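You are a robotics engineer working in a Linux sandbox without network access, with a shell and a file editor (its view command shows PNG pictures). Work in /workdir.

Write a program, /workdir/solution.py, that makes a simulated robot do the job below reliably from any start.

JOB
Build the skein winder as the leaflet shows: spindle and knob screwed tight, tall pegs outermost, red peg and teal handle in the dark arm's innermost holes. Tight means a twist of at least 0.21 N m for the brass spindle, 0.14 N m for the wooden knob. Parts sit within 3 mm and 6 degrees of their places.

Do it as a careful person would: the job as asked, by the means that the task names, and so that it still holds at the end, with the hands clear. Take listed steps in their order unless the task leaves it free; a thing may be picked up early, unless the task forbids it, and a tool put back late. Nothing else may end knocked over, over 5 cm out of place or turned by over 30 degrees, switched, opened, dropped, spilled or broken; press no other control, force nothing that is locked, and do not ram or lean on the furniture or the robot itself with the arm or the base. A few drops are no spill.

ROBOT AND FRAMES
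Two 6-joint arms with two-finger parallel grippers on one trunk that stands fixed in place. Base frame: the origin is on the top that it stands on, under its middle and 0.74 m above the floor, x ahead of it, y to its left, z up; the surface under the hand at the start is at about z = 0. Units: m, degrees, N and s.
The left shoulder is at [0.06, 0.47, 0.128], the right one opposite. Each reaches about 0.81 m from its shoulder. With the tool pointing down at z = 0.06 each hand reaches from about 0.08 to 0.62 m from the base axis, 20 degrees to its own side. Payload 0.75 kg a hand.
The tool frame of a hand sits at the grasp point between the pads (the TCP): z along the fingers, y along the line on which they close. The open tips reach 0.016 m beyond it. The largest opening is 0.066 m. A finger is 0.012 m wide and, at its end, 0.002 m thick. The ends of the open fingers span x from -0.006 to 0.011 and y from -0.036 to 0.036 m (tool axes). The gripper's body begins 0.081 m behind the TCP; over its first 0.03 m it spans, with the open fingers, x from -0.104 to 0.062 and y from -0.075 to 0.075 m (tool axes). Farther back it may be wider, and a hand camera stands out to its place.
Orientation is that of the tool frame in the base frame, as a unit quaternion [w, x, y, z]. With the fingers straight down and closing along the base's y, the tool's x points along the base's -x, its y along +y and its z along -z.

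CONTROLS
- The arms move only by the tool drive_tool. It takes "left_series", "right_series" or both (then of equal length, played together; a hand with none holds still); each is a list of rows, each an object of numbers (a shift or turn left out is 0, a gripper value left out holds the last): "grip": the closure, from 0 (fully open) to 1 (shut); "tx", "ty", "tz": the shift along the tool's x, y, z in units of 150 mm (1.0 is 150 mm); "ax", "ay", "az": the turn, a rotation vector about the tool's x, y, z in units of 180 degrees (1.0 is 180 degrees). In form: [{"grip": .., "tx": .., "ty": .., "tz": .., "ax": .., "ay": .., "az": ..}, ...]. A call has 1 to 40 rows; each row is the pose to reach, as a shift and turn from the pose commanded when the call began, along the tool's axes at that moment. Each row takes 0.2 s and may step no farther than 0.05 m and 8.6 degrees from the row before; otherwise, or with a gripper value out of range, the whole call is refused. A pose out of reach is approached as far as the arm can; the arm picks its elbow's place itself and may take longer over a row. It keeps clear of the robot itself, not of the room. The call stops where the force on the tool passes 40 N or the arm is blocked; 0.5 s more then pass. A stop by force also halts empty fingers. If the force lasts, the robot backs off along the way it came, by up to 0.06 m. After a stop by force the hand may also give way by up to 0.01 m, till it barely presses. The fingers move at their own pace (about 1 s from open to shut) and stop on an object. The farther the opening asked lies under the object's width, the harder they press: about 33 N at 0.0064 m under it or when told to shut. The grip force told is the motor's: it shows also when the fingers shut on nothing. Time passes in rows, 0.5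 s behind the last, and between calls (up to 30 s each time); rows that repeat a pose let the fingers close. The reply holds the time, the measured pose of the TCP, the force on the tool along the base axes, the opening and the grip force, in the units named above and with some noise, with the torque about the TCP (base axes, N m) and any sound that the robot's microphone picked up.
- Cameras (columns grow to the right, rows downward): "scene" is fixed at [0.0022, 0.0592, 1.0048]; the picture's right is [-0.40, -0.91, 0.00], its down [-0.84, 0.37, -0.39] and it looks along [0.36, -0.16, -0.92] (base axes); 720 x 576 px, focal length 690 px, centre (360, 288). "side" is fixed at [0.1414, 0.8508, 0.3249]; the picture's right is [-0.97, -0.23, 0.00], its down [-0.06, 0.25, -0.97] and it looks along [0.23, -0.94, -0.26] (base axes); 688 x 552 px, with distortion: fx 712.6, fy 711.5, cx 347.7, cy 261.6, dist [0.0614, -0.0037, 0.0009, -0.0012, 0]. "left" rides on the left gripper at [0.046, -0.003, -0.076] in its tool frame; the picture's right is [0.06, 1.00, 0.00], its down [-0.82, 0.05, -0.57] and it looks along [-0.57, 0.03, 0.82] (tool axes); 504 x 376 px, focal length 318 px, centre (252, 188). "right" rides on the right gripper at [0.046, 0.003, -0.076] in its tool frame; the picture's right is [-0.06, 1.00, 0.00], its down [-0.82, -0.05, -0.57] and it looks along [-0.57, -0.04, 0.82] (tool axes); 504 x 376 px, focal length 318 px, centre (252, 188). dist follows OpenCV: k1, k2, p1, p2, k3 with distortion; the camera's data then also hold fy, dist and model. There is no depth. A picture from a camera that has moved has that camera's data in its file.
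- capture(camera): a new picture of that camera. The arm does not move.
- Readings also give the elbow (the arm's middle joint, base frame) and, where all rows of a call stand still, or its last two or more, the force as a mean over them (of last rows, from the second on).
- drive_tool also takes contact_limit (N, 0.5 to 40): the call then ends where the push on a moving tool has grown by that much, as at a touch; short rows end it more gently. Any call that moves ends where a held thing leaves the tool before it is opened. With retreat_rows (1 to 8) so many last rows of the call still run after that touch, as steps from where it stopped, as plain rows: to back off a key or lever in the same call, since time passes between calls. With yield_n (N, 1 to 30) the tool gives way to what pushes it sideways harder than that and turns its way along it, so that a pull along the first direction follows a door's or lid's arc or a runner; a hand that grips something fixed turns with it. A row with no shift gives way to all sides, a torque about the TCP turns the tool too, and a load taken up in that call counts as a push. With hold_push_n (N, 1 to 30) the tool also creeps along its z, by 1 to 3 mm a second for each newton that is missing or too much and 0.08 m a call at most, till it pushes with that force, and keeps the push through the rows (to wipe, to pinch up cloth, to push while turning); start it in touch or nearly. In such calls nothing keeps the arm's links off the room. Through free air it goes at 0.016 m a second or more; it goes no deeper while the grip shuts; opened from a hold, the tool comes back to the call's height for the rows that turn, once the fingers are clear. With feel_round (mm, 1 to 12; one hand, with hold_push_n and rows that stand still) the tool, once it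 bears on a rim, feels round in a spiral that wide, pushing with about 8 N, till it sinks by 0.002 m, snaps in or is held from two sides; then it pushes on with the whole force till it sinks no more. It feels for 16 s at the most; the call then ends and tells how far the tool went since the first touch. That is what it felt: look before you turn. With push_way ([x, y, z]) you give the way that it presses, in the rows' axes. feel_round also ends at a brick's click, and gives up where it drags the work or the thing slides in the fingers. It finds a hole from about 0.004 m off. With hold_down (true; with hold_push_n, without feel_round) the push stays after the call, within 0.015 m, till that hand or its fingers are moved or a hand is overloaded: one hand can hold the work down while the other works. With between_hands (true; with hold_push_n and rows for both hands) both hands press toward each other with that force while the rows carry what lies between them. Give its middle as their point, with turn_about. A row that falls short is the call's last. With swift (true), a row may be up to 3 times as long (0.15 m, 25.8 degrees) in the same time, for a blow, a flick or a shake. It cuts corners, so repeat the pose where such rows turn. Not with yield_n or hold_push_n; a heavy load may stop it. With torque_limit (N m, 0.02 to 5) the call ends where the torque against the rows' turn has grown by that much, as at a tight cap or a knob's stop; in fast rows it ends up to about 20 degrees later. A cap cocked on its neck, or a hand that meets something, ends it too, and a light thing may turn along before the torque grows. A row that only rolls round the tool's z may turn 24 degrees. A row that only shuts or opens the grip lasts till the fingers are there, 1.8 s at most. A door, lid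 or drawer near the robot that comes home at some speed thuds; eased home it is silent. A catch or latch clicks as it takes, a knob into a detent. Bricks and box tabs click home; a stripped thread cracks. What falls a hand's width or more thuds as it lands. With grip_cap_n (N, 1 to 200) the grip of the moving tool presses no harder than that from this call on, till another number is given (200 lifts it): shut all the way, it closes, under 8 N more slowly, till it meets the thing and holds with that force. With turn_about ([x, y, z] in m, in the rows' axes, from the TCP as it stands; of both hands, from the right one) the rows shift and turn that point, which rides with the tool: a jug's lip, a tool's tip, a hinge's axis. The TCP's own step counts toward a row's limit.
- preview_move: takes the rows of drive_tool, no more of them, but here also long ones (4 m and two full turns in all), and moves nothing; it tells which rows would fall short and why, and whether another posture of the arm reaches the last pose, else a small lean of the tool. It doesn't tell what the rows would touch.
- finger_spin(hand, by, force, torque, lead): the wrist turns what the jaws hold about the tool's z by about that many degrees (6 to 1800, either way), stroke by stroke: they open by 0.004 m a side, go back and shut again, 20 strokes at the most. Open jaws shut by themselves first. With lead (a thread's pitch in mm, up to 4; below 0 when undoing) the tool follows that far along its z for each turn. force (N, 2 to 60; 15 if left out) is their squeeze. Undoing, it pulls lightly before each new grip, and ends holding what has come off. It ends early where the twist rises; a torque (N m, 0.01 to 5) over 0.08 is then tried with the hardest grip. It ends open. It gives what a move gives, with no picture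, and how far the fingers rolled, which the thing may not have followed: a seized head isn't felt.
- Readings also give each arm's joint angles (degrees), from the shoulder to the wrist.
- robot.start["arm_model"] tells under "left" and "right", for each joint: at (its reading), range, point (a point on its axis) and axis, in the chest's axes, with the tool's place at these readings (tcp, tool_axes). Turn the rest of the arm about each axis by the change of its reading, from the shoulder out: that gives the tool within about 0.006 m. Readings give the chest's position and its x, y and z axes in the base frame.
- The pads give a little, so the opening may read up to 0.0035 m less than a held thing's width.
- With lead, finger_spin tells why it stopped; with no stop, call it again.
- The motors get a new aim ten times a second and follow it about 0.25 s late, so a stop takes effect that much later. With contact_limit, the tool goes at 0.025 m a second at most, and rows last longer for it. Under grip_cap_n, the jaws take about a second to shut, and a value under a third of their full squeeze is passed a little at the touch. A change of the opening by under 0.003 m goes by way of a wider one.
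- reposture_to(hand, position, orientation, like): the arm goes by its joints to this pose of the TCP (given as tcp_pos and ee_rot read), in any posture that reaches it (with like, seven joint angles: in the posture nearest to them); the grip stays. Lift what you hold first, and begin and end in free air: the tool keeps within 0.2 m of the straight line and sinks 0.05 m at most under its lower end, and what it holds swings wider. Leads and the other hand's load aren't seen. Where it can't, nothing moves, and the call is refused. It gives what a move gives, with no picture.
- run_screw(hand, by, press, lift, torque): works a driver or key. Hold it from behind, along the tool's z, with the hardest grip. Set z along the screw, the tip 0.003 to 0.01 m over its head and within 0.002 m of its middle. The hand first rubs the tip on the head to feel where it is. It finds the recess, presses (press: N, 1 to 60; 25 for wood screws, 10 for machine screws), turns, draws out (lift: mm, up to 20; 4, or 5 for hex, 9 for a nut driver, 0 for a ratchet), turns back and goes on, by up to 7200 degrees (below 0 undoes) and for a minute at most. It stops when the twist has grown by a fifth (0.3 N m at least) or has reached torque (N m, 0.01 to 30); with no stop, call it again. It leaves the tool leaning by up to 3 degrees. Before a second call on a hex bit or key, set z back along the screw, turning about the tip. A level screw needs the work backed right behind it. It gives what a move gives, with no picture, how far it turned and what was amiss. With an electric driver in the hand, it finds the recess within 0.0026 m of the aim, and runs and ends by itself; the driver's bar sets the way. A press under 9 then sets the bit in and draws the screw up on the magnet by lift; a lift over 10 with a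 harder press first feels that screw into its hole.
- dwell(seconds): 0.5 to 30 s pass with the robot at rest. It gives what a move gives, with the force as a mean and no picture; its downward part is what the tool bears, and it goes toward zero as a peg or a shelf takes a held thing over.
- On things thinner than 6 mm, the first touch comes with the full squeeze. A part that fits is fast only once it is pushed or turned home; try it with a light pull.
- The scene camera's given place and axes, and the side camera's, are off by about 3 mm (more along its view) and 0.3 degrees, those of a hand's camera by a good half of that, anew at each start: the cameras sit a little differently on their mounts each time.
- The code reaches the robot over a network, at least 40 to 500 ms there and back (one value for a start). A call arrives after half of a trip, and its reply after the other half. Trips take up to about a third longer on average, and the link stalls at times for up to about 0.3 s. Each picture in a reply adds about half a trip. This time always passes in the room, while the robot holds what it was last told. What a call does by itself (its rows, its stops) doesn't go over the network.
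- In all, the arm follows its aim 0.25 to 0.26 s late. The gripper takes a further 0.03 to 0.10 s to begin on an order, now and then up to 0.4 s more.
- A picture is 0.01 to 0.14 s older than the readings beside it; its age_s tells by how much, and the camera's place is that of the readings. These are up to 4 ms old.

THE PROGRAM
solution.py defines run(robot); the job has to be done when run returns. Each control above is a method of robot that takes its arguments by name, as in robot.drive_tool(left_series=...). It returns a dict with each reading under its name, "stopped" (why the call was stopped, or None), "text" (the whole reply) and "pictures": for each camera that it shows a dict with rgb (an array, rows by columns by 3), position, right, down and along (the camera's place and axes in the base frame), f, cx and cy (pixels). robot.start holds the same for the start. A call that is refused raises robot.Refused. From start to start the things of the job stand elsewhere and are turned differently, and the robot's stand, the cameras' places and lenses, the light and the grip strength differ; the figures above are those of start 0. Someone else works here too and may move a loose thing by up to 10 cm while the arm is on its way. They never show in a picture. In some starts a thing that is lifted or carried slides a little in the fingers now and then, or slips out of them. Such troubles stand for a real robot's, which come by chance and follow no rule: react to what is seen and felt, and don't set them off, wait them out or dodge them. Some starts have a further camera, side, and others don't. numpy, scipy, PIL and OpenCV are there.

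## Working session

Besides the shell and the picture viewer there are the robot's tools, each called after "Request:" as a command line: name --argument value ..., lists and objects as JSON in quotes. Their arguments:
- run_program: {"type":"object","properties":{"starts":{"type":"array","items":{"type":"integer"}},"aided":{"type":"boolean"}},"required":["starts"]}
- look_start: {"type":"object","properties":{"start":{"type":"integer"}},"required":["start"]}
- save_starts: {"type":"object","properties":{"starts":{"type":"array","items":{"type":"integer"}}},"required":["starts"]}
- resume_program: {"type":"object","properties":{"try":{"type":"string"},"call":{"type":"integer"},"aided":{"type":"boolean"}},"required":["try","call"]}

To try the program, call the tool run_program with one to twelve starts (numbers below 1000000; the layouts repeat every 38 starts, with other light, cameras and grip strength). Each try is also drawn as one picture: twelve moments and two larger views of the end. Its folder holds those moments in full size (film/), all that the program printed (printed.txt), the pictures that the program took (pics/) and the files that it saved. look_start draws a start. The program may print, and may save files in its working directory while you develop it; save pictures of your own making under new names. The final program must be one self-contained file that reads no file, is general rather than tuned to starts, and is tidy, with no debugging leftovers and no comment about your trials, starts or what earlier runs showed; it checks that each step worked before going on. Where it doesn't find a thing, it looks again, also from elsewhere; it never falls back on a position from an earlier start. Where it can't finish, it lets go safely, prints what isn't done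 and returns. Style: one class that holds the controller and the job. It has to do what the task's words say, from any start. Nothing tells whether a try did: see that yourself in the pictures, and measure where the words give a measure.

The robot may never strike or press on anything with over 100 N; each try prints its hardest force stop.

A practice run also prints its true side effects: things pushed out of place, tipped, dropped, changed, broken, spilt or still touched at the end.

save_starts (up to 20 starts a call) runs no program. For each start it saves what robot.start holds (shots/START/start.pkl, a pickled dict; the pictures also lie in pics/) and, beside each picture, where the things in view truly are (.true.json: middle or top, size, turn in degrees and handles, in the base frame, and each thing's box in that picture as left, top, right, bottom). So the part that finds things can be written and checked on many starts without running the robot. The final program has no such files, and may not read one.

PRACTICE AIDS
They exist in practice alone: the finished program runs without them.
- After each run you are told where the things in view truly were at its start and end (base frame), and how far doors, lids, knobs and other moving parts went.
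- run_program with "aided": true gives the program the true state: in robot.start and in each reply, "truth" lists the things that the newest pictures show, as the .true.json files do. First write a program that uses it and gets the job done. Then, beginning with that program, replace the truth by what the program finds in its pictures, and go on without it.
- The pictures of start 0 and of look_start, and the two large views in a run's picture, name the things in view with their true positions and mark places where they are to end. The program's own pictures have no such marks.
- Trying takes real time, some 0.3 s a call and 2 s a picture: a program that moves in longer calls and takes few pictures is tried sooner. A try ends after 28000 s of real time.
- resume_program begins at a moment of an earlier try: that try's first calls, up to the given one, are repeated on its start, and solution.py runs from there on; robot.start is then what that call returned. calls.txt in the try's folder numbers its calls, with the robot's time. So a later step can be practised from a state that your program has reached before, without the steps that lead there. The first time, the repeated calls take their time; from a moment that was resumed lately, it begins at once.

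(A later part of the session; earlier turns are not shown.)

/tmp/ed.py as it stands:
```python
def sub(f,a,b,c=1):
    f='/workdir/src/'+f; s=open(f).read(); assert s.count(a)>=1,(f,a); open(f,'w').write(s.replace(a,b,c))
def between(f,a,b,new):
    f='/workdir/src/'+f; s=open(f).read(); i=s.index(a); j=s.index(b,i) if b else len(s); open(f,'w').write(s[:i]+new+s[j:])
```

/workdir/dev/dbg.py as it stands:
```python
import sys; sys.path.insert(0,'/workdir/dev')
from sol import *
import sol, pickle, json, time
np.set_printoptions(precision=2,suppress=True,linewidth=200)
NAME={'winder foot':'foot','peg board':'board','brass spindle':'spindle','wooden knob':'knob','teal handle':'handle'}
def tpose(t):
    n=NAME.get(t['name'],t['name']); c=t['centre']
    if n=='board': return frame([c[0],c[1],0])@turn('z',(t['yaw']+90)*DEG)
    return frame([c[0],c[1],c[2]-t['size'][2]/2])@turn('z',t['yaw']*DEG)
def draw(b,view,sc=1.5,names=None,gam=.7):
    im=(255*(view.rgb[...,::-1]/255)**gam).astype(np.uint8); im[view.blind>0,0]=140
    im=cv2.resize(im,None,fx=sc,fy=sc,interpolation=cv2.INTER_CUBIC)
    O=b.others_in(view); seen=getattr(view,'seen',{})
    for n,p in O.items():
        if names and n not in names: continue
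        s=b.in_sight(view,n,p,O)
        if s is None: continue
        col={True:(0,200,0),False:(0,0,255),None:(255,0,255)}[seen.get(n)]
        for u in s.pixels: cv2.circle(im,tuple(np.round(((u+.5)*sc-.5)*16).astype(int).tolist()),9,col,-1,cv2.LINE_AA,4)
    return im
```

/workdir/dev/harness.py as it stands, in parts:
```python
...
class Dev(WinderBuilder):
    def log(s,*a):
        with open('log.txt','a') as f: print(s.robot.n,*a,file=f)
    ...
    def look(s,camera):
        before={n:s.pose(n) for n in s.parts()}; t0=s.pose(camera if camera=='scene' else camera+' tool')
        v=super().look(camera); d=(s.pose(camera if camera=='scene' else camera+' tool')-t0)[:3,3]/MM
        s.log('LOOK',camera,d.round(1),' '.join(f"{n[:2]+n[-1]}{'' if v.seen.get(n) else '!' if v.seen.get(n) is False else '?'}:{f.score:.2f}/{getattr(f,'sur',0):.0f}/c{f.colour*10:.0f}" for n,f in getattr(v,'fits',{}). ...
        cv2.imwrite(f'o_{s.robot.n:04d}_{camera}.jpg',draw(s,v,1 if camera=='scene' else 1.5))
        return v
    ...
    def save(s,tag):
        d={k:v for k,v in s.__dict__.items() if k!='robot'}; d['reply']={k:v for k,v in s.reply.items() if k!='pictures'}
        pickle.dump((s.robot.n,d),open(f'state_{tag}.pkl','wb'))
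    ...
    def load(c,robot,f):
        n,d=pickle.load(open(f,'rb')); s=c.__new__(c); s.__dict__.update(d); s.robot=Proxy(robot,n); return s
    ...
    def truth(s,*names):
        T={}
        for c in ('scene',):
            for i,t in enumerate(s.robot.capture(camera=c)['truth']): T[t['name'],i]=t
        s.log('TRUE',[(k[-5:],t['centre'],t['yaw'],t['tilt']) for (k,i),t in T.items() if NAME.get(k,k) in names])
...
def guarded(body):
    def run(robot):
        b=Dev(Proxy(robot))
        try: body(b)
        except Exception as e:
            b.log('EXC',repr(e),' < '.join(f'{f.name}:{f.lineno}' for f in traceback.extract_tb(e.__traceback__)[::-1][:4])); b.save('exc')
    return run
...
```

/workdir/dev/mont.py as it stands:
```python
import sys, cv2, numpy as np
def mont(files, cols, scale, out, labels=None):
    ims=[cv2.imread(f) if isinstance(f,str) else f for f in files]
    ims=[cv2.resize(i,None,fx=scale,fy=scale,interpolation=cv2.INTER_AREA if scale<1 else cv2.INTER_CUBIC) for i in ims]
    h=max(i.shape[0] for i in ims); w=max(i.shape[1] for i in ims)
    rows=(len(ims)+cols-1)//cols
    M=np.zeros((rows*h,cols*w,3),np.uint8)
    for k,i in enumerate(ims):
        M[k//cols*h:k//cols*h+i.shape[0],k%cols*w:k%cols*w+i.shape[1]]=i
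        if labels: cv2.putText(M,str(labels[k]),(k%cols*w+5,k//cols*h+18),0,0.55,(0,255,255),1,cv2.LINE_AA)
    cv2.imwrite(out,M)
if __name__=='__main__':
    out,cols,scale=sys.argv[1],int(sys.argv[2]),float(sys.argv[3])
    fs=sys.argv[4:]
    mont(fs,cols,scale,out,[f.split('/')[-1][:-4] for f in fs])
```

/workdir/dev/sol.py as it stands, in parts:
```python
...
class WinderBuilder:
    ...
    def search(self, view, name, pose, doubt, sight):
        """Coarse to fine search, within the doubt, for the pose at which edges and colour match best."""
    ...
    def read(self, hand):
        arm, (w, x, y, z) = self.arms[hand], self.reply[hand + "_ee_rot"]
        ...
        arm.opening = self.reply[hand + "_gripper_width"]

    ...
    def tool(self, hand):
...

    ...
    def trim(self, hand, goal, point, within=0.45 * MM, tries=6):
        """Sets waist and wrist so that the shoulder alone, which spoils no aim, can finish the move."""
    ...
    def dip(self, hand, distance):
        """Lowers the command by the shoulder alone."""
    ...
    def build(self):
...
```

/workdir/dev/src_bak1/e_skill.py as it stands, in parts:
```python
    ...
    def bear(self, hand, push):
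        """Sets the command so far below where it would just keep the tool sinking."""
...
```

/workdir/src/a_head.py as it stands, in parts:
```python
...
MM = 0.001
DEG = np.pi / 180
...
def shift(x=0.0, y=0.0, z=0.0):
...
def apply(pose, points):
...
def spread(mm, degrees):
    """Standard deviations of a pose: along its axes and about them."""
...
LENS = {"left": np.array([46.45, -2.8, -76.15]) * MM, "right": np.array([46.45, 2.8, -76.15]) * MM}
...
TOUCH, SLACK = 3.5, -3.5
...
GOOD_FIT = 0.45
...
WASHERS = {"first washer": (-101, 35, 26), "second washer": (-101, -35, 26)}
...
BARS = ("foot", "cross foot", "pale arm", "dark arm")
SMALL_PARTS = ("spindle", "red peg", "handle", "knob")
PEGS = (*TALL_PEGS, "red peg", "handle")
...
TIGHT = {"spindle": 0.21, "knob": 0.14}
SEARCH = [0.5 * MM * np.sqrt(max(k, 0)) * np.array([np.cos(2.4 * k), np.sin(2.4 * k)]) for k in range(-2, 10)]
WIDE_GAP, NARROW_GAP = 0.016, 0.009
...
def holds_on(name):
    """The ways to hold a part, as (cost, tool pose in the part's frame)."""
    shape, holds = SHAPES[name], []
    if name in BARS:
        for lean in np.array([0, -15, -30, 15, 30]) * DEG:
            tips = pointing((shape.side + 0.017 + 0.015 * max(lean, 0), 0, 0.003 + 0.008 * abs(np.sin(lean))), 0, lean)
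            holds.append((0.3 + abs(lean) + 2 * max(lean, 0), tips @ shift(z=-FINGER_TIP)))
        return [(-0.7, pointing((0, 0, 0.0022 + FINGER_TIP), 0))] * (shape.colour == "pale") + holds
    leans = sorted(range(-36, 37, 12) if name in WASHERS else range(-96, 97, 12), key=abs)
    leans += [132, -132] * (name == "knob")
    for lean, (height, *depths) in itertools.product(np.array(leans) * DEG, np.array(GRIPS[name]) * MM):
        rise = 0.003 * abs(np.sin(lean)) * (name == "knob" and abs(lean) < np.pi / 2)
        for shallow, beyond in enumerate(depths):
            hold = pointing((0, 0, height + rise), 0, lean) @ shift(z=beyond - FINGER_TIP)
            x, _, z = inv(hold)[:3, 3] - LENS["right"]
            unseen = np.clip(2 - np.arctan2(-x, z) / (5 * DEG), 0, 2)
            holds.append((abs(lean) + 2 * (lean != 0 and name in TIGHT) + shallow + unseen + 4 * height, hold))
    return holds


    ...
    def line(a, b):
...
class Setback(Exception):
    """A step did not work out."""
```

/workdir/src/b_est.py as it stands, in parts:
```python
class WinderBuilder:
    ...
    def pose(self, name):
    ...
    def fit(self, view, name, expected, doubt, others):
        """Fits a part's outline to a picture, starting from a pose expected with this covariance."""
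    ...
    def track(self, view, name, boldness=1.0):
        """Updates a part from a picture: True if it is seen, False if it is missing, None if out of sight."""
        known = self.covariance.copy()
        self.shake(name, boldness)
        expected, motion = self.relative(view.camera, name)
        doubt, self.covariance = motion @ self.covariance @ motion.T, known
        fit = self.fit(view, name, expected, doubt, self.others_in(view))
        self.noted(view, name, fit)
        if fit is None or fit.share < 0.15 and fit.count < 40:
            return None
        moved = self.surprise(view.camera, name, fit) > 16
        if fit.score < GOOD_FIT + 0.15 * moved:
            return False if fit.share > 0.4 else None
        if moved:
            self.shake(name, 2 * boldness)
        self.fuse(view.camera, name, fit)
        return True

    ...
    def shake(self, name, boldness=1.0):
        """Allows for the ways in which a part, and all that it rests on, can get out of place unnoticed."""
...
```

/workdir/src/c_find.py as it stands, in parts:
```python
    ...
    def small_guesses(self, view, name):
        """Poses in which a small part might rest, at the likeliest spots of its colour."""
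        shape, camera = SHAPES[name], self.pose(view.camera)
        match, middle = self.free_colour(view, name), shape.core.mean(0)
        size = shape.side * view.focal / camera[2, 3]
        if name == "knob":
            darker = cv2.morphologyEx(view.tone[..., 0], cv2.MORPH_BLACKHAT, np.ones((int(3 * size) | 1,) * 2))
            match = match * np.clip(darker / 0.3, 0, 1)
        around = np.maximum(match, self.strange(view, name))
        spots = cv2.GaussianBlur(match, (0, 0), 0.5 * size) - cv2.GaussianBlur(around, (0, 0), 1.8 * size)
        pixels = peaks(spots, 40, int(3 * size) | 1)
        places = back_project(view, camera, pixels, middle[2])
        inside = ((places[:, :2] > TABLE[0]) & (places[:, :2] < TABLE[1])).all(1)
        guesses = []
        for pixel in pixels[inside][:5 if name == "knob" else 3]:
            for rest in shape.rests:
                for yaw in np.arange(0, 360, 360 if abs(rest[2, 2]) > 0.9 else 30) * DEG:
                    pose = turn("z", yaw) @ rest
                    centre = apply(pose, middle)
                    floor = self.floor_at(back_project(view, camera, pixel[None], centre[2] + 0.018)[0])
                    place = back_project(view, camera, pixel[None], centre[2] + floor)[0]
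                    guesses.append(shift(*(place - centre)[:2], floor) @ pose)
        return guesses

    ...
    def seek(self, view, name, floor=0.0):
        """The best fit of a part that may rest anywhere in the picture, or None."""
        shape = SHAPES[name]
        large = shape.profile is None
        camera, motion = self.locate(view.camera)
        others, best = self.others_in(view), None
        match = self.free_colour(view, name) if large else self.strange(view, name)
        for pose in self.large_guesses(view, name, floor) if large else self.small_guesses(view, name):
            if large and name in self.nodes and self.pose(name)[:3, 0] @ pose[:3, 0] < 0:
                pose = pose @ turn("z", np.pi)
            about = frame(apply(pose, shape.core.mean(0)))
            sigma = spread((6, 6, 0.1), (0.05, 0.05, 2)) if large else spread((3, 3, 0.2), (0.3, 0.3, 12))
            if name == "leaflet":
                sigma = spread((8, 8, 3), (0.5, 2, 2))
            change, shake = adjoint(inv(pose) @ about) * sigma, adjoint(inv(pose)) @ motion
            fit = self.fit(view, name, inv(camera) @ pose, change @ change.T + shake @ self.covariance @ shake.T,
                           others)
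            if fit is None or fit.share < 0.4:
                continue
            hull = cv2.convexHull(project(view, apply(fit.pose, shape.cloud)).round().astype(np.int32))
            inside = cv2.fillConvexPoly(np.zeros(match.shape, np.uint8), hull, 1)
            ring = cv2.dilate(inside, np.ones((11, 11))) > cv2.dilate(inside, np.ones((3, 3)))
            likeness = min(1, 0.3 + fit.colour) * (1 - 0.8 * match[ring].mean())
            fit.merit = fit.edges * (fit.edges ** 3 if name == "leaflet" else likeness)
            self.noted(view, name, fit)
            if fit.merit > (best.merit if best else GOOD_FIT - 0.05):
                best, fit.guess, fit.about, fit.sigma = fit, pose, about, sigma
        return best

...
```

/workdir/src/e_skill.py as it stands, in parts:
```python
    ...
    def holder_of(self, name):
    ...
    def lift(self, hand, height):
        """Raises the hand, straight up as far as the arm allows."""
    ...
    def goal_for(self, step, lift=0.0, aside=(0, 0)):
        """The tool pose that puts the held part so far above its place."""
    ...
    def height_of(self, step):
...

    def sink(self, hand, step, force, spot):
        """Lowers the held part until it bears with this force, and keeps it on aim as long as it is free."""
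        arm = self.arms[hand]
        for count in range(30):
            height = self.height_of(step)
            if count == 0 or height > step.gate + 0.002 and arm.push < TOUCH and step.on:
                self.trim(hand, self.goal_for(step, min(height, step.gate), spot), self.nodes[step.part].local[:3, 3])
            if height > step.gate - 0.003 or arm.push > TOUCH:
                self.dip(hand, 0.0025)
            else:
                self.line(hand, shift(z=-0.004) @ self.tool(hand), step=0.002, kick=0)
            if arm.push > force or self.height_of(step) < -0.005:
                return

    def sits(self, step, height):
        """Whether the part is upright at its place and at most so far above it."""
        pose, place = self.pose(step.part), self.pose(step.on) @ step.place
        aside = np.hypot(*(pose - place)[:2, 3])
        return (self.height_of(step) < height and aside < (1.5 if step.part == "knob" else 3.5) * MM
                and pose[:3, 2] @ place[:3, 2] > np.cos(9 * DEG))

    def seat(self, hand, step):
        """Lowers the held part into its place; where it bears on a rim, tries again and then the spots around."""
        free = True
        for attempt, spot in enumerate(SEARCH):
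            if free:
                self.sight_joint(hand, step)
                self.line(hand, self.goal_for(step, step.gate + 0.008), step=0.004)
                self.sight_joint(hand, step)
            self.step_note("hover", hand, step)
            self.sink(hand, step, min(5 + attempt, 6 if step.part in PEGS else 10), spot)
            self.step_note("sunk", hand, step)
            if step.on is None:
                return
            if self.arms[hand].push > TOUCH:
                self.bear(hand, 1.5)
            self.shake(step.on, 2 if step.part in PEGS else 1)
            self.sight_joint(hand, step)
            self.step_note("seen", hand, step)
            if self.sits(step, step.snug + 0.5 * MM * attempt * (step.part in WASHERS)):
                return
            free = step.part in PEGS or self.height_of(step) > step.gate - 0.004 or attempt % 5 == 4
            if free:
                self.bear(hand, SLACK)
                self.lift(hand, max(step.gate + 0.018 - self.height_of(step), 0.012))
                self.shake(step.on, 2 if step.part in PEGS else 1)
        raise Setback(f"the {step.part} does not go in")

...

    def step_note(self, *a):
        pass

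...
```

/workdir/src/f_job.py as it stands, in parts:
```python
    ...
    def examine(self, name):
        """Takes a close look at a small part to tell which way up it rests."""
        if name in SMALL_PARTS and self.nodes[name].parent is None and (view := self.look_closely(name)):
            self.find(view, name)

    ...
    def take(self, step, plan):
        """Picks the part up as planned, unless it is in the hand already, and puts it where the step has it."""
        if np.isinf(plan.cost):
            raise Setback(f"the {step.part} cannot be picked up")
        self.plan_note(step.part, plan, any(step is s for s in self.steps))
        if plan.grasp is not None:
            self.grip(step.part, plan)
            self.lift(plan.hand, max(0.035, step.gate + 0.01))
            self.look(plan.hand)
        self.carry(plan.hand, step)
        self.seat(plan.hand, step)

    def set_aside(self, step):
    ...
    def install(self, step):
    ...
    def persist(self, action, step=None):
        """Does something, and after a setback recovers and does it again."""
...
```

```bash
cd /workdir/dev; cat > tj.py <<'EOF'
# tj.py RUN from to : jitter of arms and pegs per call
import re,sys,ast
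import numpy as np
run,a,b=sys.argv[1],int(sys.argv[2]),int(sys.argv[3])
calls={int(m[1]):(m[2],m[3],m[4]) for m in re.finditer(r'^(\d+) (\w+) (\{.*?\}) :: (.*?)(?=^\d+ \w+ \{|\Z)',open(f'/workdir/runs/{run}/calls.log').read(),re.S|re.M)}
S={}
for l in open(f'/workdir/runs/{run}/truth.log'):
    n=int(l.split()[0])
    for m in re.finditer(r'([a-z][a-z ]+):(\[.*?\])',l): S[m[1]]=ast.literal_eval(m[2])
    if a<=n<=b and 'pale arm' in S:
        c=np.array(S['pale arm'][0][:2]); k,args,body=calls[n]
        t=re.search(r't: ([\d.]+)',body); w=re.search(r'right_gripper_width: ([\d.]+)',body)
        P=[p for nm in ('tall peg','red peg','teal handle') for p in S.get(nm,[]) if np.hypot(*(np.array(p[:2])-c))<.19e3 and p[2]!=57]
        print(n,k[:3],t and t[1] or '',w and '%.0f'%(float(w[1])*1000) or '','y%.0f t%.0f/%.0f'%(S['pale arm'][0][3],S['pale arm'][0][4],S['dark arm'][0][4]),' '.join('%d:%.0f,%.0f'%p[2:] for p in P))
EOF
python3 tj.py 031_start0 762 850 | awk '{printf "%s | ", $0} END{print ""}'; echo; python3 tj.py 031_start4 968 1135 | awk '{printf "%s | ", $0} END{print ""}'
```

```text
762 dri 1309.0 17 y141 t0/0 113:-54,1 | 763 dri 1310.0 17 y141 t0/0 112:-54,1 | 764 dri 1311.1 17 y141 t0/0 109:-54,2 | 765 dri 1312.2 17 y141 t2/2 105:-54,3 | 766 dri 1313.4 17 y141 t3/3 104:-54,2 | 767 dri 1314.9 17 y142 t4/4 101:-54,2 | 768 dri 1316.1 17 y141 t2/2 96:-54,2 | 769 dri 1317.6 17 y141 t3/3 93:-54,2 | 770 cap   y141 t3/3 92:-54,2 | 771 dri 1319.9 17 y141 t4/4 91:-54,2 | 773 dri 1322.0 17 y142 t4/4 91:-54,2 | 774 dri 1323.7 48 y141 t0/0 99:-41,0 | 786 dri 1347.3 13 y141 t0/0 99:-41,0 | 787 dri 1349.4 13 y141 t0/0 99:-41,0 | 789 dri 1359.0 13 y141 t0/0 147:141,1 99:-41,0 | 790 dri 1360.1 13 y141 t0/0 140:141,1 99:-41,0 | 791 cap   y141 t0/0 140:141,1 99:-41,0 | 792 dri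 1363.1 13 y141 t0/0 117:141,1 99:-41,0 | 794 dri 1365.2 13 y141 t0/0 116:141,1 99:-41,0 | 796 dri 1367.3 13 y141 t0/0 116:142,1 99:-41,0 | 797 dri 1368.4 13 y141 t0/0 115:142,1 99:-41,0 | 798 dri 1369.5 13 y141 t0/0 113:142,1 99:-41,0 | 799 dri 1370.5 13 y141 t0/0 113:141,1 99:-41,0 | 800 dri 1371.6 13 y141 t0/0 113:141,1 99:-41,0 | 801 dri 1372.8 13 y141 t0/0 111:141,1 99:-41,0 | 802 dri 1373.8 13 y141 t0/0 111:141,1 99:-41,0 | 803 dri 1374.9 13 y141 t0/0 111:142,1 99:-41,0 | 804 dri 1376.0 13 y142 t1/1 108:142,1 101:-41,1 | 805 dri 1377.4 13 y142 t2/2 105:142,1 105:-40,2 | 806 dri 1378.7 13 y142 t3/3 102:142,1 107:-41,3 | 807 dri 1380.2 13 y142 t0/0 100:142,1 100:-42,1 | 808 dri 1381.6 13 y141 t2/2 94:141,1 105:-43,2 | 809 cap   y141 t3/3 94:141,1 106:-43,3 | 810 dri 1385.5 13 y142 t0/0 127:142,1 99:-42,0 | 811 dri 1392.0 13 y142 t0/0 99:-42,0 | 812 dri 1393.1 13 y142 t0/0 99:-42,0 | 814 dri 1401.6 13 y142 t0/0 142:144,2 99:-42,0 | 815 dri 1402.7 13 y142 t0/0 136:142,0 99:-42,0 | 817 dri 1405.6 13 y142 t0/0 118:142,0 99:-42,0 | 821 dri 1409.8 13 y142 t0/0 117:142,0 99:-42,0 | 822 dri 1410.9 13 y142 t0/0 116:143,0 99:-42,0 | 823 dri 1412.0 13 y142 t0/0 110:143,0 99:-42,0 | 824 dri 1413.0 13 y142 t0/0 110:143,1 99:-42,0 | 825 dri 1414.1 13 y142 t0/0 109:143,0 99:-42,0 | 826 dri 1415.1 13 y143 t0/0 104:142,1 100:-41,0 | 827 dri 1416.6 13 y143 t0/0 101:143,1 99:-41,0 | 828 dri 1418.0 13 y143 t0/0 99:143,1 100:-41,0 | 829 dri 1419.5 13 y142 t2/2 95:142,1 104:-42,2 | 830 dri 1420.8 13 y142 t3/3 92:142,1 108:-42,3 | 831 dri 1422.2 13 y142 t4/4 91:142,1 110:-42,4 | 832 dri 1423.3 13 y142 t4/4 91:142,1 110:-42,4 | 833 dri 1424.3 13 y142 t4/4 90:142,1 110:-42,4 | 836 dri 1427.7 13 y142 t4/4 90:142,1 110:-42,4 | 837 dri 1428.7 13 y142 t4/4 91:142,1 110:-42,4 | 838 dri 1430.4 47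 y144 t1/0 100:118,2 100:-4,4 | 839 dri 1432.1 47 y139 t0/0 101:88,4 99:-23,1 | 840 dri 1434.7 47 y141 t0/0 99:107,0 99:-36,0 | 847 dri 1448.7 34 y141 t0/0 99:107,0 99:-36,0 | 

968 dri 1373.7 16 y-140 t0/0 99:27,0 109:-74,1 99:-139,0 34:71,0 | 969 dri 1374.5 16 y-140 t0/0 99:27,0 105:-74,1 100:-139,0 34:71,0 | 970 dri 1375.8 16 y-140 t0/0 99:27,0 104:-74,1 100:-139,0 34:71,0 | 971 dri 1376.9 16 y-140 t0/0 99:27,0 100:-74,1 99:-139,0 34:71,0 | 972 dri 1378.2 16 y-140 t0/1 99:27,0 97:-74,1 100:-139,0 34:71,0 | 973 dri 1379.4 16 y-140 t1/3 99:27,1 93:-74,1 100:-139,1 34:71,0 | 975 dri 1381.7 16 y-140 t1/3 99:27,1 92:-75,1 100:-139,1 34:71,0 | 976 dri 1383.2 48 y-140 t0/3 99:27,0 94:-129,0 100:-140,0 34:71,0 | 977 dri 1385.3 48 y-140 t0/1 99:27,0 97:-138,1 100:-139,0 34:71,0 | 988 dri 1403.2 13 y-140 t0/1 99:27,0 97:-138,1 100:-139,0 34:71,0 | 989 dri 1405.3 13 y-140 t0/1 99:27,0 97:-138,1 100:-139,0 34:71,0 | 990 cap   y-140 t0/1 99:27,0 97:-138,1 100:-139,0 34:71,0 | 991 dri 1412.5 13 y-140 t0/1 99:27,0 97:-138,1 149:-5,1 100:-139,0 34:71,0 | 992 dri 1413.4 13 y-140 t0/1 99:27,0 97:-138,1 141:-5,1 100:-139,0 34:71,0 | 994 dri 1415.9 13 y-140 t0/1 99:27,0 97:-138,1 118:-4,2 100:-139,0 34:71,0 | 996 dri 1417.5 13 y-140 t0/1 99:27,0 97:-138,1 117:-4,2 100:-139,0 34:71,0 | 997 dri 1418.4 13 y-140 t0/1 99:27,0 97:-138,1 117:-4,2 100:-139,0 34:71,0 | 998 dri 1419.3 13 y-140 t0/1 99:27,0 97:-138,1 117:-4,2 100:-139,0 34:71,0 | 999 dri 1420.1 13 y-140 t0/1 99:27,0 97:-138,1 117:-4,1 100:-139,0 34:71,0 | 1000 dri 1421.0 13 y-140 t0/1 99:27,0 97:-138,1 118:-4,1 100:-139,0 34:71,0 | 1001 dri 1421.8 13 y-140 t0/1 99:27,0 97:-138,1 118:-4,2 100:-139,0 34:71,0 | 1002 dri 1422.7 13 y-140 t0/1 99:27,0 97:-138,1 118:-4,2 100:-139,0 34:71,0 | 1003 dri 1423.7 13 y-140 t0/1 99:27,0 97:-138,1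 116:-4,1 100:-139,0 34:71,0 | 1005 dri 1425.4 13 y-140 t0/1 99:27,0 97:-138,1 118:-4,1 100:-139,0 34:71,0 | 1006 dri 1426.3 13 y-140 t0/1 99:27,0 97:-138,1 118:-4,2 100:-139,0 34:71,0 | 1007 dri 1427.1 13 y-140 t0/1 99:27,0 97:-138,1 118:-4,2 100:-139,0 34:71,0 | 1008 dri 1428.0 13 y-140 t0/1 99:27,0 97:-138,1 117:-4,1 100:-139,0 34:71,0 | 1009 dri 1428.8 13 y-140 t0/1 99:27,0 97:-138,1 117:-4,2 100:-139,0 34:71,0 | 1010 dri 1429.7 13 y-140 t0/1 99:27,0 97:-138,1 117:-4,2 100:-139,0 34:71,0 | 1011 dri 1430.6 13 y-140 t0/1 99:27,0 97:-138,1 117:-4,2 100:-139,0 34:71,0 | 1012 dri 1431.5 13 y-140 t0/1 99:27,0 97:-138,1 117:-4,1 100:-139,0 34:71,0 | 1013 dri 1432.3 13 y-140 t0/1 99:27,0 97:-138,1 117:-4,1 100:-139,0 34:71,0 | 1014 dri 1433.2 13 y-140 t0/1 99:27,0 97:-138,1 117:-4,2 100:-139,0 34:71,0 | 1015 dri 1434.0 13 y-140 t0/1 99:27,0 97:-138,1 117:-4,2 100:-139,0 34:71,0 | 1016 dri 1434.9 13 y-140 t0/1 99:27,0 97:-138,1 117:-4,2 100:-139,0 34:71,0 | 1017 dri 1435.8 13 y-140 t0/1 99:27,0 97:-138,1 117:-4,2 100:-139,0 34:71,0 | 1018 dri 1436.7 13 y-140 t0/1 99:27,0 97:-138,1 116:-4,2 100:-139,0 34:71,0 | 1019 dri 1437.5 13 y-140 t0/1 99:27,0 97:-138,1 115:-4,1 100:-139,0 34:71,0 | 1020 dri 1438.4 13 y-140 t0/1 99:27,0 97:-138,1 115:-4,2 100:-139,0 34:71,0 | 1021 dri 1439.3 13 y-140 t0/1 99:27,0 97:-138,1 115:-4,2 100:-139,0 34:71,0 | 1022 dri 1440.1 13 y-140 t0/1 99:27,0 97:-138,1 113:-4,1 100:-139,0 34:71,0 | 1023 dri 1441.0 13 y-140 t0/1 99:27,0 97:-138,1 112:-4,1 100:-139,0 34:71,0 | 1024 dri 1441.9 13 y-140 t0/0 100:27,0 100:-138,0 109:-4,1 99:-139,0 34:71,0 | 1025 dri 1443.2 13 y-140 t0/0 100:27,0 100:-138,0 108:-4,1 99:-139,0 34:71,0 | 1026 dri 1444.5 13 y-140 t0/1 99:27,0 97:-140,1 104:-4,1 100:-139,0 34:71,0 | 1027 dri 1445.7 13 y-140 t0/0 99:27,0 99:-140,0 100:-4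,1 100:-139,0 34:71,0 | 1028 dri 1447.0 13 y-140 t0/2 100:27,0 103:-140,2 96:-4,1 99:-139,0 34:71,0 | 1029 dri 1448.0 13 y-140 t1/3 99:27,1 108:-140,3 93:-4,1 100:-139,1 34:71,0 | 1031 dri 1449.9 13 y-140 t2/4 99:27,2 109:-140,4 92:-4,1 100:-139,2 34:71,0 | 1032 dri 1450.9 13 y-140 t3/4 99:27,3 109:-140,4 91:-4,1 100:-139,3 34:71,0 | 1033 dri 1451.8 13 y-139 t2/4 99:27,2 109:-140,4 91:-4,1 100:-139,2 34:71,0 | 1034 dri 1452.7 13 y-140 t3/4 99:27,3 109:-140,4 91:-4,1 100:-139,3 34:71,0 | 1035 dri 1454.2 47 y-138 t1/1 100:20,2 103:-154,6 100:-18,10 99:-118,3 34:71,0 | 1036 dri 1457.1 47 y-143 t1/1 101:-41,6 99:-81,6 101:-104,6 99:-141,8 34:71,0 | 1037 cap   y-143 t0/1 100:-56,1 101:-96,4 99:-100,2 100:-135,7 34:71,0 | 1038 dri 1463.7 66 y-126 t1/1 101:107,1 100:-94,1 99:35,0 99:-54,4 34:71,0 | 1039 dri 1464.6 66 y-124 t1/1 99:108,2 100:-109,4 101:74,6 101:-66,2 34:71,0 | 1040 dri 1465.5 66 y-127 t0/2 99:125,1 99:-51,2 101:70,2 100:-51,2 34:71,0 | 1041 cap   y-129 t0/0 99:95,4 100:-63,8 101:72,7 101:-46,5 34:71,0 | 1042 dri 1470.0 66 y-134 t1/1 100:118,0 102:-70,6 98:128,5 100:23,1 34:71,0 | 1043 dri 1470.9 66 y-136 t1/1 99:163,3 102:-78,4 98:-160,5 100:60,5 34:71,0 | 1044 cap   y-136 t1/1 101:159,2 101:-84,1 98:-160,2 99:60,5 34:71,0 | 1045 dri 1472.7 34 y-130 t1/3 99:-151,6 94:-129,8 101:18,7 34:71,0 | 1046 dri 1474.4 34 y-128 t0/2 100:-150,7 96:-151,2 100:36,6 34:71,0 | 1047 cap   y-130 t1/2 99:-158,0 96:-169,4 101:38,7 34:71,0 | 1048 dri 1476.2 34 y-130 t0/0 100:-178,0 99:-160,0 99:82,0 34:71,0 | 1051 dri 1479.8 15 y-130 t0/0 100:-178,0 99:-160,0 99:82,0 34:71,0 | 1052 dri 1481.9 15 y-130 t0/0 100:-178,0 99:-160,0 99:82,0 34:71,0 | 1054 dri 1487.0 15 y-130 t0/0 100:-178,0 99:-160,0 99:82,0 121:33,4 34:71,0 | 1055 dri 1488.0 15 y-130 t0/0 100:-178,0 99:-160,0 99:82,0 119:32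,3 34:71,0 | 1057 dri 1491.1 15 y-130 t0/0 100:-178,0 99:-160,0 99:82,0 95:46,1 34:71,0 | 1059 dri 1493.1 15 y-130 t0/0 100:-178,0 99:-160,0 99:82,0 94:46,1 34:71,0 | 1060 dri 1493.9 15 y-130 t0/0 100:-178,0 99:-160,0 99:82,0 94:46,1 34:71,0 | 1061 dri 1494.8 15 y-130 t0/0 100:-178,0 99:-160,0 99:82,0 93:46,1 34:71,0 | 1062 dri 1495.7 15 y-130 t0/0 100:-178,0 99:-160,0 99:82,0 93:46,1 34:71,0 | 1063 dri 1496.8 15 y-130 t0/0 100:-178,0 99:-160,0 99:82,0 92:46,1 34:71,0 | 1064 dri 1497.6 15 y-130 t0/0 100:-178,0 99:-160,0 99:82,0 92:46,1 34:71,0 | 1065 dri 1498.5 15 y-130 t0/0 100:-178,0 99:-160,0 99:82,0 91:46,2 34:71,0 | 1066 dri 1499.3 15 y-130 t0/0 100:-178,0 99:-160,0 99:82,0 91:46,1 34:71,0 | 1067 dri 1500.2 15 y-130 t0/0 100:-178,0 99:-160,0 99:82,0 90:46,1 34:71,0 | 1068 dri 1501.1 15 y-130 t0/0 100:-178,0 99:-160,0 99:82,0 90:46,2 34:71,0 | 1069 dri 1502.0 15 y-130 t0/0 100:-178,0 99:-160,0 99:82,0 90:46,1 34:71,0 | 1070 dri 1502.8 15 y-130 t0/0 100:-178,0 99:-160,0 99:82,0 88:46,2 34:71,0 | 1071 dri 1503.7 15 y-130 t0/0 100:-178,0 99:-160,0 99:82,0 88:46,1 34:71,0 | 1072 dri 1504.7 15 y-130 t0/0 100:-178,0 99:-160,0 99:82,0 88:46,2 34:71,0 | 1073 dri 1505.5 15 y-130 t0/0 100:-178,0 99:-160,0 99:82,0 87:46,2 34:71,0 | 1074 dri 1506.4 15 y-130 t0/0 100:-178,0 99:-160,0 99:82,0 87:46,2 34:71,0 | 1075 dri 1507.2 15 y-130 t0/0 100:-178,0 99:-160,0 99:82,0 87:46,2 34:71,0 | 1077 dri 1508.9 15 y-130 t0/0 100:-178,0 99:-160,0 99:82,0 87:46,2 34:71,0 | 1078 dri 1509.8 15 y-130 t0/0 99:-178,0 99:-160,0 100:82,0 85:46,2 34:71,0 | 1079 dri 1510.7 15 y-129 t1/2 99:-177,1 105:-159,2 100:83,1 82:46,2 34:71,0 | 1080 dri 1511.9 15 y-127 t0/1 100:170,5 97:-132,3 100:66,6 79:46,2 34:71,0 | 1081 dri 1513.2 15 y-126 t1/1 99:175,1 97:179,1 101:70,6 75:46,2 34:71,0 | 1082 dri 1514.4 15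 y-126 t1/3 99:176,1 106:164,3 100:70,1 72:46,2 34:71,0 | 1083 dri 1515.7 15 y-125 t4/4 99:177,4 109:165,4 101:70,4 71:46,2 34:71,0 | 1084 dri 1516.8 15 y-125 t4/4 99:177,4 109:165,4 101:71,4 71:46,2 34:71,0 | 1086 dri 1519.2 15 y-125 t4/4 99:176,4 109:165,4 100:70,4 71:46,2 34:71,0 | 1087 dri 1521.0 47 y-125 t0/0 100:-140,1 99:145,0 99:76,0 74:46,0 34:71,0 | 1088 dri 1523.1 47 y-125 t0/0 100:-140,0 99:145,0 99:76,0 74:46,0 34:71,0 | 1100 dri 1546.9 22 y-125 t0/0 100:-140,0 99:145,0 99:76,0 74:46,0 34:71,1 | 1101 dri 1549.0 22 y-125 t0/0 100:-140,0 99:145,0 99:76,0 74:46,0 68:71,1 | 1103 dri 1554.3 22 y-125 t0/0 100:-140,0 99:145,0 99:76,0 74:46,0 127:125,1 | 1104 dri 1555.2 22 y-125 t0/0 100:-140,0 99:145,0 99:76,0 74:46,0 124:125,1 | 1105 cap   y-125 t0/0 100:-140,0 99:145,0 99:76,0 74:46,0 124:125,1 | 1106 dri 1557.9 22 y-125 t0/0 100:-140,0 99:145,0 99:76,0 74:46,0 101:125,1 | 1108 dri 1559.6 22 y-125 t0/0 100:-140,0 99:145,0 99:76,0 74:46,0 100:125,1 | 1109 dri 1560.5 22 y-125 t0/0 100:-140,0 99:145,0 99:76,0 74:46,0 97:125,1 | 1110 dri 1561.4 22 y-125 t0/0 100:-140,0 99:145,0 99:76,0 74:46,0 95:125,1 | 1111 dri 1562.2 22 y-125 t0/0 100:-140,0 99:145,0 99:76,0 74:46,0 94:125,0 | 1112 dri 1563.1 22 y-125 t0/0 100:-140,0 99:146,0 99:76,0 74:45,0 89:125,1 | 1113 dri 1564.1 22 y-125 t0/1 99:-140,0 98:146,1 99:76,0 74:44,1 87:125,1 | 1114 dri 1565.4 22 y-126 t0/2 100:-141,0 95:146,2 99:75,0 76:44,2 82:125,1 | 1115 dri 1566.7 22 y-126 t2/4 99:-141,2 91:145,4 100:75,2 78:43,4 81:125,0 | 1116 dri 1567.8 22 y-127 t4/4 99:-142,4 89:145,4 100:75,4 79:43,4 80:126,2 | 1117 dri 1568.8 22 y-127 t4/4 99:-142,4 90:144,4 100:74,4 78:43,4 80:126,3 | 1118 dri 1569.8 22 y-127 t4/4 100:-142,4 90:145,4 100:74,4 78:43,4 80:127,2 | 1119 cap   y-127 t4/4 100:-142,4 90:145,4 100:74,4 78:43,4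 80:126,2 | 1120 dri 1571.6 22 y-126 t4/4 100:-141,4 90:145,4 100:75,4 78:43,4 80:126,2 | 1121 dri 1573.0 54 y-128 t0/2 99:-173,4 95:106,5 101:69,7 77:53,3 82:125,1 | 1122 dri 1575.3 54 y-131 t0/1 100:135,0 98:127,3 100:142,8 75:65,5 83:124,1 | 1123 cap   y-130 t2/3 101:123,3 94:110,1 99:130,3 77:59,2 81:123,3 | 1124 dri 1583.2 66 y-131 t0/2 100:122,0 94:91,2 99:124,0 77:77,2 82:119,2 | 
```

```bash
cd /workdir/runs; grep -E "^(974|976|1004|1066) LOOK" 031_start8/log.txt | cut -c1-330; grep -E "^(809|835|1033|1038|1045) LOOK" 031_start0/log.txt | cut -c1-330; grep -E "^(1137|1143) LOOK" 031_start4/log.txt | cut -c1-300; python3 ../dev/mont.py /tmp/m.jpg 3 0.62 031_start8/o_0976_right.jpg 031_start8/o_1066_right.jpg 031_start0/o_0809_right.jpg 031_start0/o_1033_left.jpg 031_start0/o_1038_left.jpg 031_start4/o_1143_right.jpg
```

```text
976 LOOK right [-0.1 -0.  -0.2] dam:0.82/5/c10 pam:0.87/9/c9 ta1!:0.44/15/c9 bod:0.63/1/c10 fot:0.81/1/c8 crt:0.85/3/c10
1004 LOOK right [-0.2 -0.1 -0. ] dam:0.81/3/c10 pam:0.78/6/c10 ta1!:0.41/23/c9 bod:0.59/1/c10 fot:0.81/1/c7 crt:0.85/2/c10
1066 LOOK right [-0.2  0.3 -0. ] ta1!:0.50/34/c7 pam?:0.52/19/c5 bod?:0.47/91/c10 fot:0.84/1/c8 dam:0.89/6/c10
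809 LOOK right [-0.2 -0.3 -0.4] ta2:0.80/3/c9 pam?:0.70/2/c2 fot?:0.84/0/c4
835 LOOK right [-0.  -0.  -0.2] pam:0.66/0/c2 ta2:0.73/38/c9 fot?:0.80/0/c5
1033 LOOK left [-0.  -0.3 -0.2] dam:0.86/2/c10 bod:0.90/4/c10 hae:0.74/2/c10 crt?:0.84/3/c10 pam?:0.90/1/c8 ser:0.69/17/c4 knb:0.92/7/c4 fot?:0.53/2/c0
1038 LOOK left [ 0.1  0.3 -0.5] dam:0.80/5/c9 pam:0.80/2/c3 crt:0.90/3/c8 fot:0.73/7/c5 ta4!:0.48/266/c10 hae:0.89/6/c10 ta1:0.92/3/c10 ta3:0.95/2/c10 ser:0.74/3/c5 spe:0.79/2/c10 knb:0.74/16/c9 reg:0.86/2/c10
1045 LOOK left [-0.   0.5 -0.4] dam:0.82/2/c9 pam:0.85/1/c3 crt:0.87/3/c9 fot:0.74/4/c5 ta4!:0.38/307/c9 hae:0.85/3/c10 ta1:0.90/1/c10 ta3:0.94/2/c10 spe:0.84/1/c10 knb:0.72/11/c9 ser:0.70/4/c6 reg:0.84/2/c9
1137 LOOK right [-0.2  0.  -0.1] dam:0.87/2/c9 pam:0.97/2/c9 crt:0.85/2/c8 reg:0.92/1/c8 ta2:0.90/2/c10 fot?:0.50/3/c0 knb:0.65/7/c10
1143 LOOK right [0.1 0.2 0.3] dam:0.88/9/c10 ta3!:0.14/41/c7 pam?:0.54/40/c7 bod:0.99/11/c4 ta2:0.75/13/c9 crt:0.83/6/c7 fot?:0.37/13/c0
```

View /tmp/m.jpg

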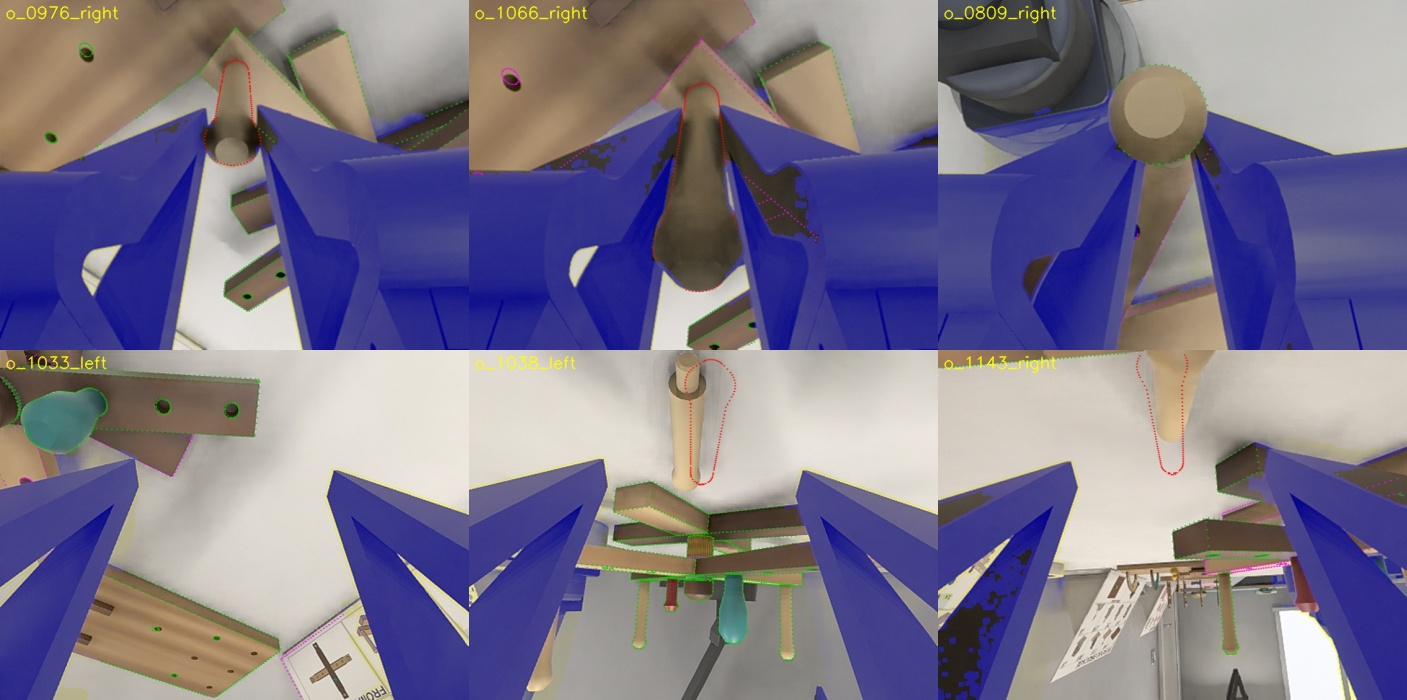

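```bash
cd /workdir/dev; python3 - <<'EOF'
from ed import *
f='e_skill.py'
between(f,"    def sink(self, hand, step, force, spot):","    def sits(",'''    def sink(self, hand, step, force, spot, lowest):
        """Lowers the held part to a height or until it bears with this force; keeps it on aim while it is free."""
        arm = self.arms[hand]
        for count in range(30):
            height = self.height_of(step)
            if count == 0 or height > step.gate + 0.002 and abs(arm.push) < TOUCH and step.on:
                self.trim(hand, self.goal_for(step, min(height, step.gate), spot), self.nodes[step.part].local[:3, 3])
            if arm.push > force and count or self.height_of(step) < lowest + MM:
                return
            if height > step.gate - 0.003 or arm.push > TOUCH or step.part in PEGS:
                self.dip(hand, 0.002 if abs(arm.push) < TOUCH else 0.003)
            else:
                self.line(hand, shift(z=-0.004) @ self.tool(hand), step=0.002, kick=0)

''')
between(f,"    def seat(self, hand, step):","    def step_note(",'''    def hover(self, hand, step):
        """Holds the part just over its place, by pictures of both."""
        if self.height_of(step) < step.gate + 0.005:
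            self.bear(hand, SLACK)
            self.lift(hand, step.gate + 0.018 - self.height_of(step))
        if not self.sight_joint(hand, step) and step.on:
            raise Setback("the winder is not where it was")
        self.line(hand, self.goal_for(step, step.gate + 0.008), step=0.004)
        self.sight_joint(hand, step)
        self.step_note("hover", hand, step)

    def seat(self, hand, step):
        """Lowers the held part into its place; where it bears on a rim, tries again and then the spots around."""
        for attempt, spot in enumerate(SEARCH):
            if self.height_of(step) > step.gate - 0.004 or attempt % 5 == 0:
                self.hover(hand, step)
            self.sink(hand, step, min(5 + attempt, 10), spot, -0.006)
            self.step_note("sunk", hand, step)
            if step.on is None:
                return
            self.bear(hand, 1.5)
            self.sight_joint(hand, step)
            self.step_note("seen", hand, step)
            if self.sits(step, step.snug + 0.6 * MM * attempt * (step.part in WASHERS)):
                return
        raise Setback(f"the {step.part} does not go in")

    def plug(self, hand, step):
        """Lowers a peg to where the arm is level: the arm tips at a touch, and springs back if it is pressed."""
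        for attempt, spot in enumerate(SEARCH):
            if attempt % 2 == 0:
                self.hover(hand, step)
            level = (self.pose("spindle") @ shift(z=0.046) - self.pose(step.on) @ step.place)[2, 3]
            self.sink(hand, step, TOUCH + 1, spot, level + self.stop_at)
            self.step_note("sunk", hand, step)
            self.sight_joint(hand, step)
            self.step_note("seen", hand, step)
            if self.sits(step, step.snug):
                return
        raise Setback(f"the {step.part} does not go in")

    stop_at = 0.001

    def sight_joint(self, hand, step):
        """Takes a picture of the held part and of the work under it; tells whether the work was seen."""
        if step.on:
            self.shake(step.on, 1.5 if step.part in PEGS else 1)
        view = self.look(hand)
        if view.seen.get(step.part) is False and not any(self.track(view, step.part, bold) for bold in (4, 8, 16)):
            if step.on and self.height_of(step) > step.gate + 0.015:
                raise Setback(f"the {step.part} has slipped in the fingers")
        return any(view.seen.get(name) or self.track(view, name, 4) for name in self.built[::-1] if name in BARS)

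''')
sub(f,'''        self.bear(hand, SLACK)
        tool, points''','''        if name not in PEGS or step.on is None:
            self.bear(hand, SLACK)
        tool, points''')
sub('f_job.py','''        self.seat(plan.hand, step)
''','''        (self.plug if step.part in PEGS and step.on else self.seat)(plan.hand, step)
''')
sub('f_job.py',"if name in SMALL_PARTS and self.nodes[name].parent is None and","if name not in BARS and self.nodes[name].parent is None and")
sub('a_head.py','''            unseen = np.clip(2 - np.arctan2(-x, z) / (5 * DEG), 0, 2)
''','''            unseen = np.clip(2 - np.arctan2(-x, z) / (5 * DEG), 0, 2)
            x, _, z = apply(hold, LENS["right"])
            unseen += (name in PEGS) * np.clip(2 - (abs(x) * shape.top / max(z, 0.01) - shape.side) / 0.004, 0, 2)
''')
sub('a_head.py',"SEARCH = [0.5 * MM * np.sqrt(max(k, 0)) * np.array([np.cos(2.4 * k), np.sin(2.4 * k)]) for k in range(-2, 10)]",
"""SEARCH = MM * np.array([(0, 0), (0, 0), (0, 0), (0.7, 0), (-0.7, 0), (0, 0.7), (0, -0.7), (-1, 1), (1, 1), (1, -1),
                        (-1, -1), (0, 0), (1.5, 0), (-1.5, 0)])""")
f='c_find.py'
sub(f,"size = shape.side * view.focal / camera[2, 3]","size = max(shape.side, shape.top / 6) * view.focal / camera[2, 3]")
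sub(f,'''            sigma = spread((6, 6, 0.1), (0.05, 0.05, 2)) if large else spread((3, 3, 0.2), (0.3, 0.3, 12))
''','''            reach = max(3, 0.08 * shape.top / MM)
            sigma = spread((6, 6, 0.1), (0.05, 0.05, 2)) if large else spread((reach, reach, 0.2), (0.3, 0.3, 12))
''')
sub('b_est.py','''        if fit.score < GOOD_FIT + 0.15 * moved:''','''        if fit.score < GOOD_FIT + 0.15 * moved - 0.1 * bool(self.holder_of(name)):''')
EOF
python3 mk.py; cat > /workdir/solution.py <<'EOF'
import sys; sys.path.insert(0,'/workdir/dev')
from harness import *
def run(robot):
    b=Dev.load(robot,'/workdir/runs/031_start4/state_tall_peg_3.pkl')
    def calm(tag):
        n=0; last=None; worst=0
        for k in range(25):
            r=b.robot.dwell(seconds=1.0); T=[(t['yaw'],t['tilt']) for t in r.get('truth',[]) if t['name']=='tall peg']
            if last==T: break
            last=T; worst=max([worst]+[t[1] for t in T])
        b.log('. CALM',tag,k,worst)
    try:
        for trial in range(8):
            for step in (b.steps[11],):
                if step.part in b.built: b.built.remove(step.part)
                b.persist(lambda: b.install(step), step); calm(step.part)
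        for trial in range(4):
            for step in b.steps[12:]:
                if step.part in b.built: b.built.remove(step.part)
                b.persist(lambda: b.install(step), step); calm(step.part)
    except Exception as e:
        b.log('EXC',repr(e),' < '.join(f'{f.name}:{f.lineno}' for f in traceback.extract_tb(e.__traceback__)[::-1][:4])); b.save('exc')
EOF
```

```text
(no output)
```

Request:
resume_program --try "031_start4" --call 978 --aided true

```text
start 4: the simulator could not run this start; take another
```

```bash
ls /workdir/runs | tail -4; ls /workdir/runs/032* 2>/dev/null | head; tail -3 /workdir/runs/032*/log.txt 2>/dev/null | cut -c1-300; sed -n '976,980p' /workdir/runs/031_start4/calls.txt | cut -c1-200; grep -n "DONE tall" /workdir/runs/031_start*/log.txt
```

```text
031_start30
031_start4
031_start8
032_start4
printed.txt
solution.py
976 1383.2 s drive_tool
977 1385.3 s drive_tool
978 1385.4 s capture
979 1392.9 s drive_tool
980 1393.8 s drive_tool
/workdir/runs/031_start0/log.txt:190:776 DONE tall peg 1 t=1326
/workdir/runs/031_start0/log.txt:211:841 DONE tall peg 2 t=1435
/workdir/runs/031_start0/log.txt:224:888 DONE tall peg 3 t=1505
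/workdir/runs/031_start0/log.txt:237:929 DONE tall peg 4 t=1569
/workdir/runs/031_start0/log.txt:306:1120 DONE tall peg 4 t=1967
/workdir/runs/031_start30/log.txt:172:734 DONE tall peg 1 t=1141
/workdir/runs/031_start30/log.txt:200:890 DONE tall peg 2 t=1332
/workdir/runs/031_start30/log.txt:213:928 DONE tall peg 3 t=1387
/workdir/runs/031_start30/log.txt:232:999 DONE tall peg 4 t=1475
/workdir/runs/031_start4/log.txt:199:879 DONE tall peg 1 t=1260
/workdir/runs/031_start4/log.txt:212:923 DONE tall peg 2 t=1321
/workdir/runs/031_start4/log.txt:225:978 DONE tall peg 3 t=1385
/workdir/runs/031_start4/log.txt:238:1037 DONE tall peg 4 t=1457
```

```bash
cat /workdir/runs/032_start4/printed.txt | head -20
```

```text
(no output)
```

Request:
resume_program --try "031_start4" --call 978 --aided true

```text
start 4: the program ran to its end; ended at 1765 s after 191 calls; force stops 0; side effects: winder peg is still touched; picture: runs/033_start4/film.png
truly, at the start (base frame, m): winder foot middle [0.356, 0.017, 0.01], turned 179.0 degrees; cross foot middle [0.373, 0.125, 0.01], turned -21.0 degrees; nylon washer middle [0.227, -0.241, 0.028], turned -95.0 degrees; nylon washer middle [0.221, -0.311, 0.028], turned -95.0 degrees; pale arm middle [0.331, 0.236, 0.008], turned -4.0 degrees; dark arm middle [0.433, 0.331, 0.008], turned 2.0 degrees; tall peg middle [0.441, -0.238, 0.057], turned -95.0 degrees; tall peg middle [0.436, -0.293, 0.057], turned -95.0 degrees; tall peg middle [0.432, -0.348, 0.057], turned -95.0 degrees; tall peg middle [0.377, -0.288, 0.057], turned -95.0 degrees; red peg middle [0.459, -0.055, 0.024], turned 87.0 degrees; teal handle middle [0.22, -0.125, 0.034], turned 71.0 degrees; brass spindle middle [0.229, 0.117, 0.034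], turned -81.0 degrees; wooden knob middle [0.441, -0.142, 0.01], turned 117.0 degrees; peg board middle [0.324, -0.284, 0.013], turned -95.0 degrees; skein winder leaflet middle [0.639, -0.033, 0.133], turned -93.0 degrees
truly, at the end (base frame, m): winder foot middle [0.227, 0.016, 0.01], turned 52.0 degrees; cross foot middle [0.228, 0.016, 0.01], turned 142.0 degrees; nylon washer middle [0.313, 0.069, 0.002], turned -91.0 degrees; nylon washer middle [0.253, 0.005, 0.022], turned -41.0 degrees; pale arm middle [0.335, 0.225, 0.008], turned -3.0 degrees; dark arm middle [0.216, 0.006, 0.035], turned -42.0 degrees; tall peg middle [0.44, -0.211, 0.057], turned -89.0 degrees; tall peg middle [0.441, -0.267, 0.057], turned -84.0 degrees; tall peg middle [0.117, 0.088, 0.145], turned -2.0 degrees; tall peg middle [0.381, -0.268, 0.057], turned -89.0 degrees; red peg middle [0.459, -0.055, 0.024], turned 87.0 degrees; teal handle middle [0.22, -0.125, 0.034], turned 71.0 degrees; brass spindle middle [0.227, 0.016, 0.038], turned -101.0 degrees; wooden knob middle [0.219, 0.064, 0.01], turned -45.0 degrees; roof frame middle [0.298, 0.477, 0.025], turned -90.0 degrees; yellow bird middle [0.388, 0.503, 0.04], turned -90.0 degrees
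```

```bash
cat > /workdir/solution.py <<'EOF'
import sys; sys.path.insert(0,'/workdir/dev')
from harness import *
@guarded
def run(b):
    def calm(tag):
        last=None; worst=0
        for k in range(25):
            r=b.robot.dwell(seconds=1.0); T=[(t['yaw'],t['tilt']) for t in r.get('truth',[]) if t['name']=='tall peg']
            if last==T: break
            last=T; worst=max([worst]+[t[1] for t in T])
        b.log('. CALM',k,worst)
    inst=b.install
    def install(step):
        inst(step)
        if step.part in PEGS: calm(step.part)
    b.install=install
    b.build(); b.log('. BUILT')
    for step in [b.steps[k] for k in (11,11,12,13)]:
        b.built.remove(step.part)
        b.persist(lambda: b.install(step), step)
EOF
```

```text
(no output)
```

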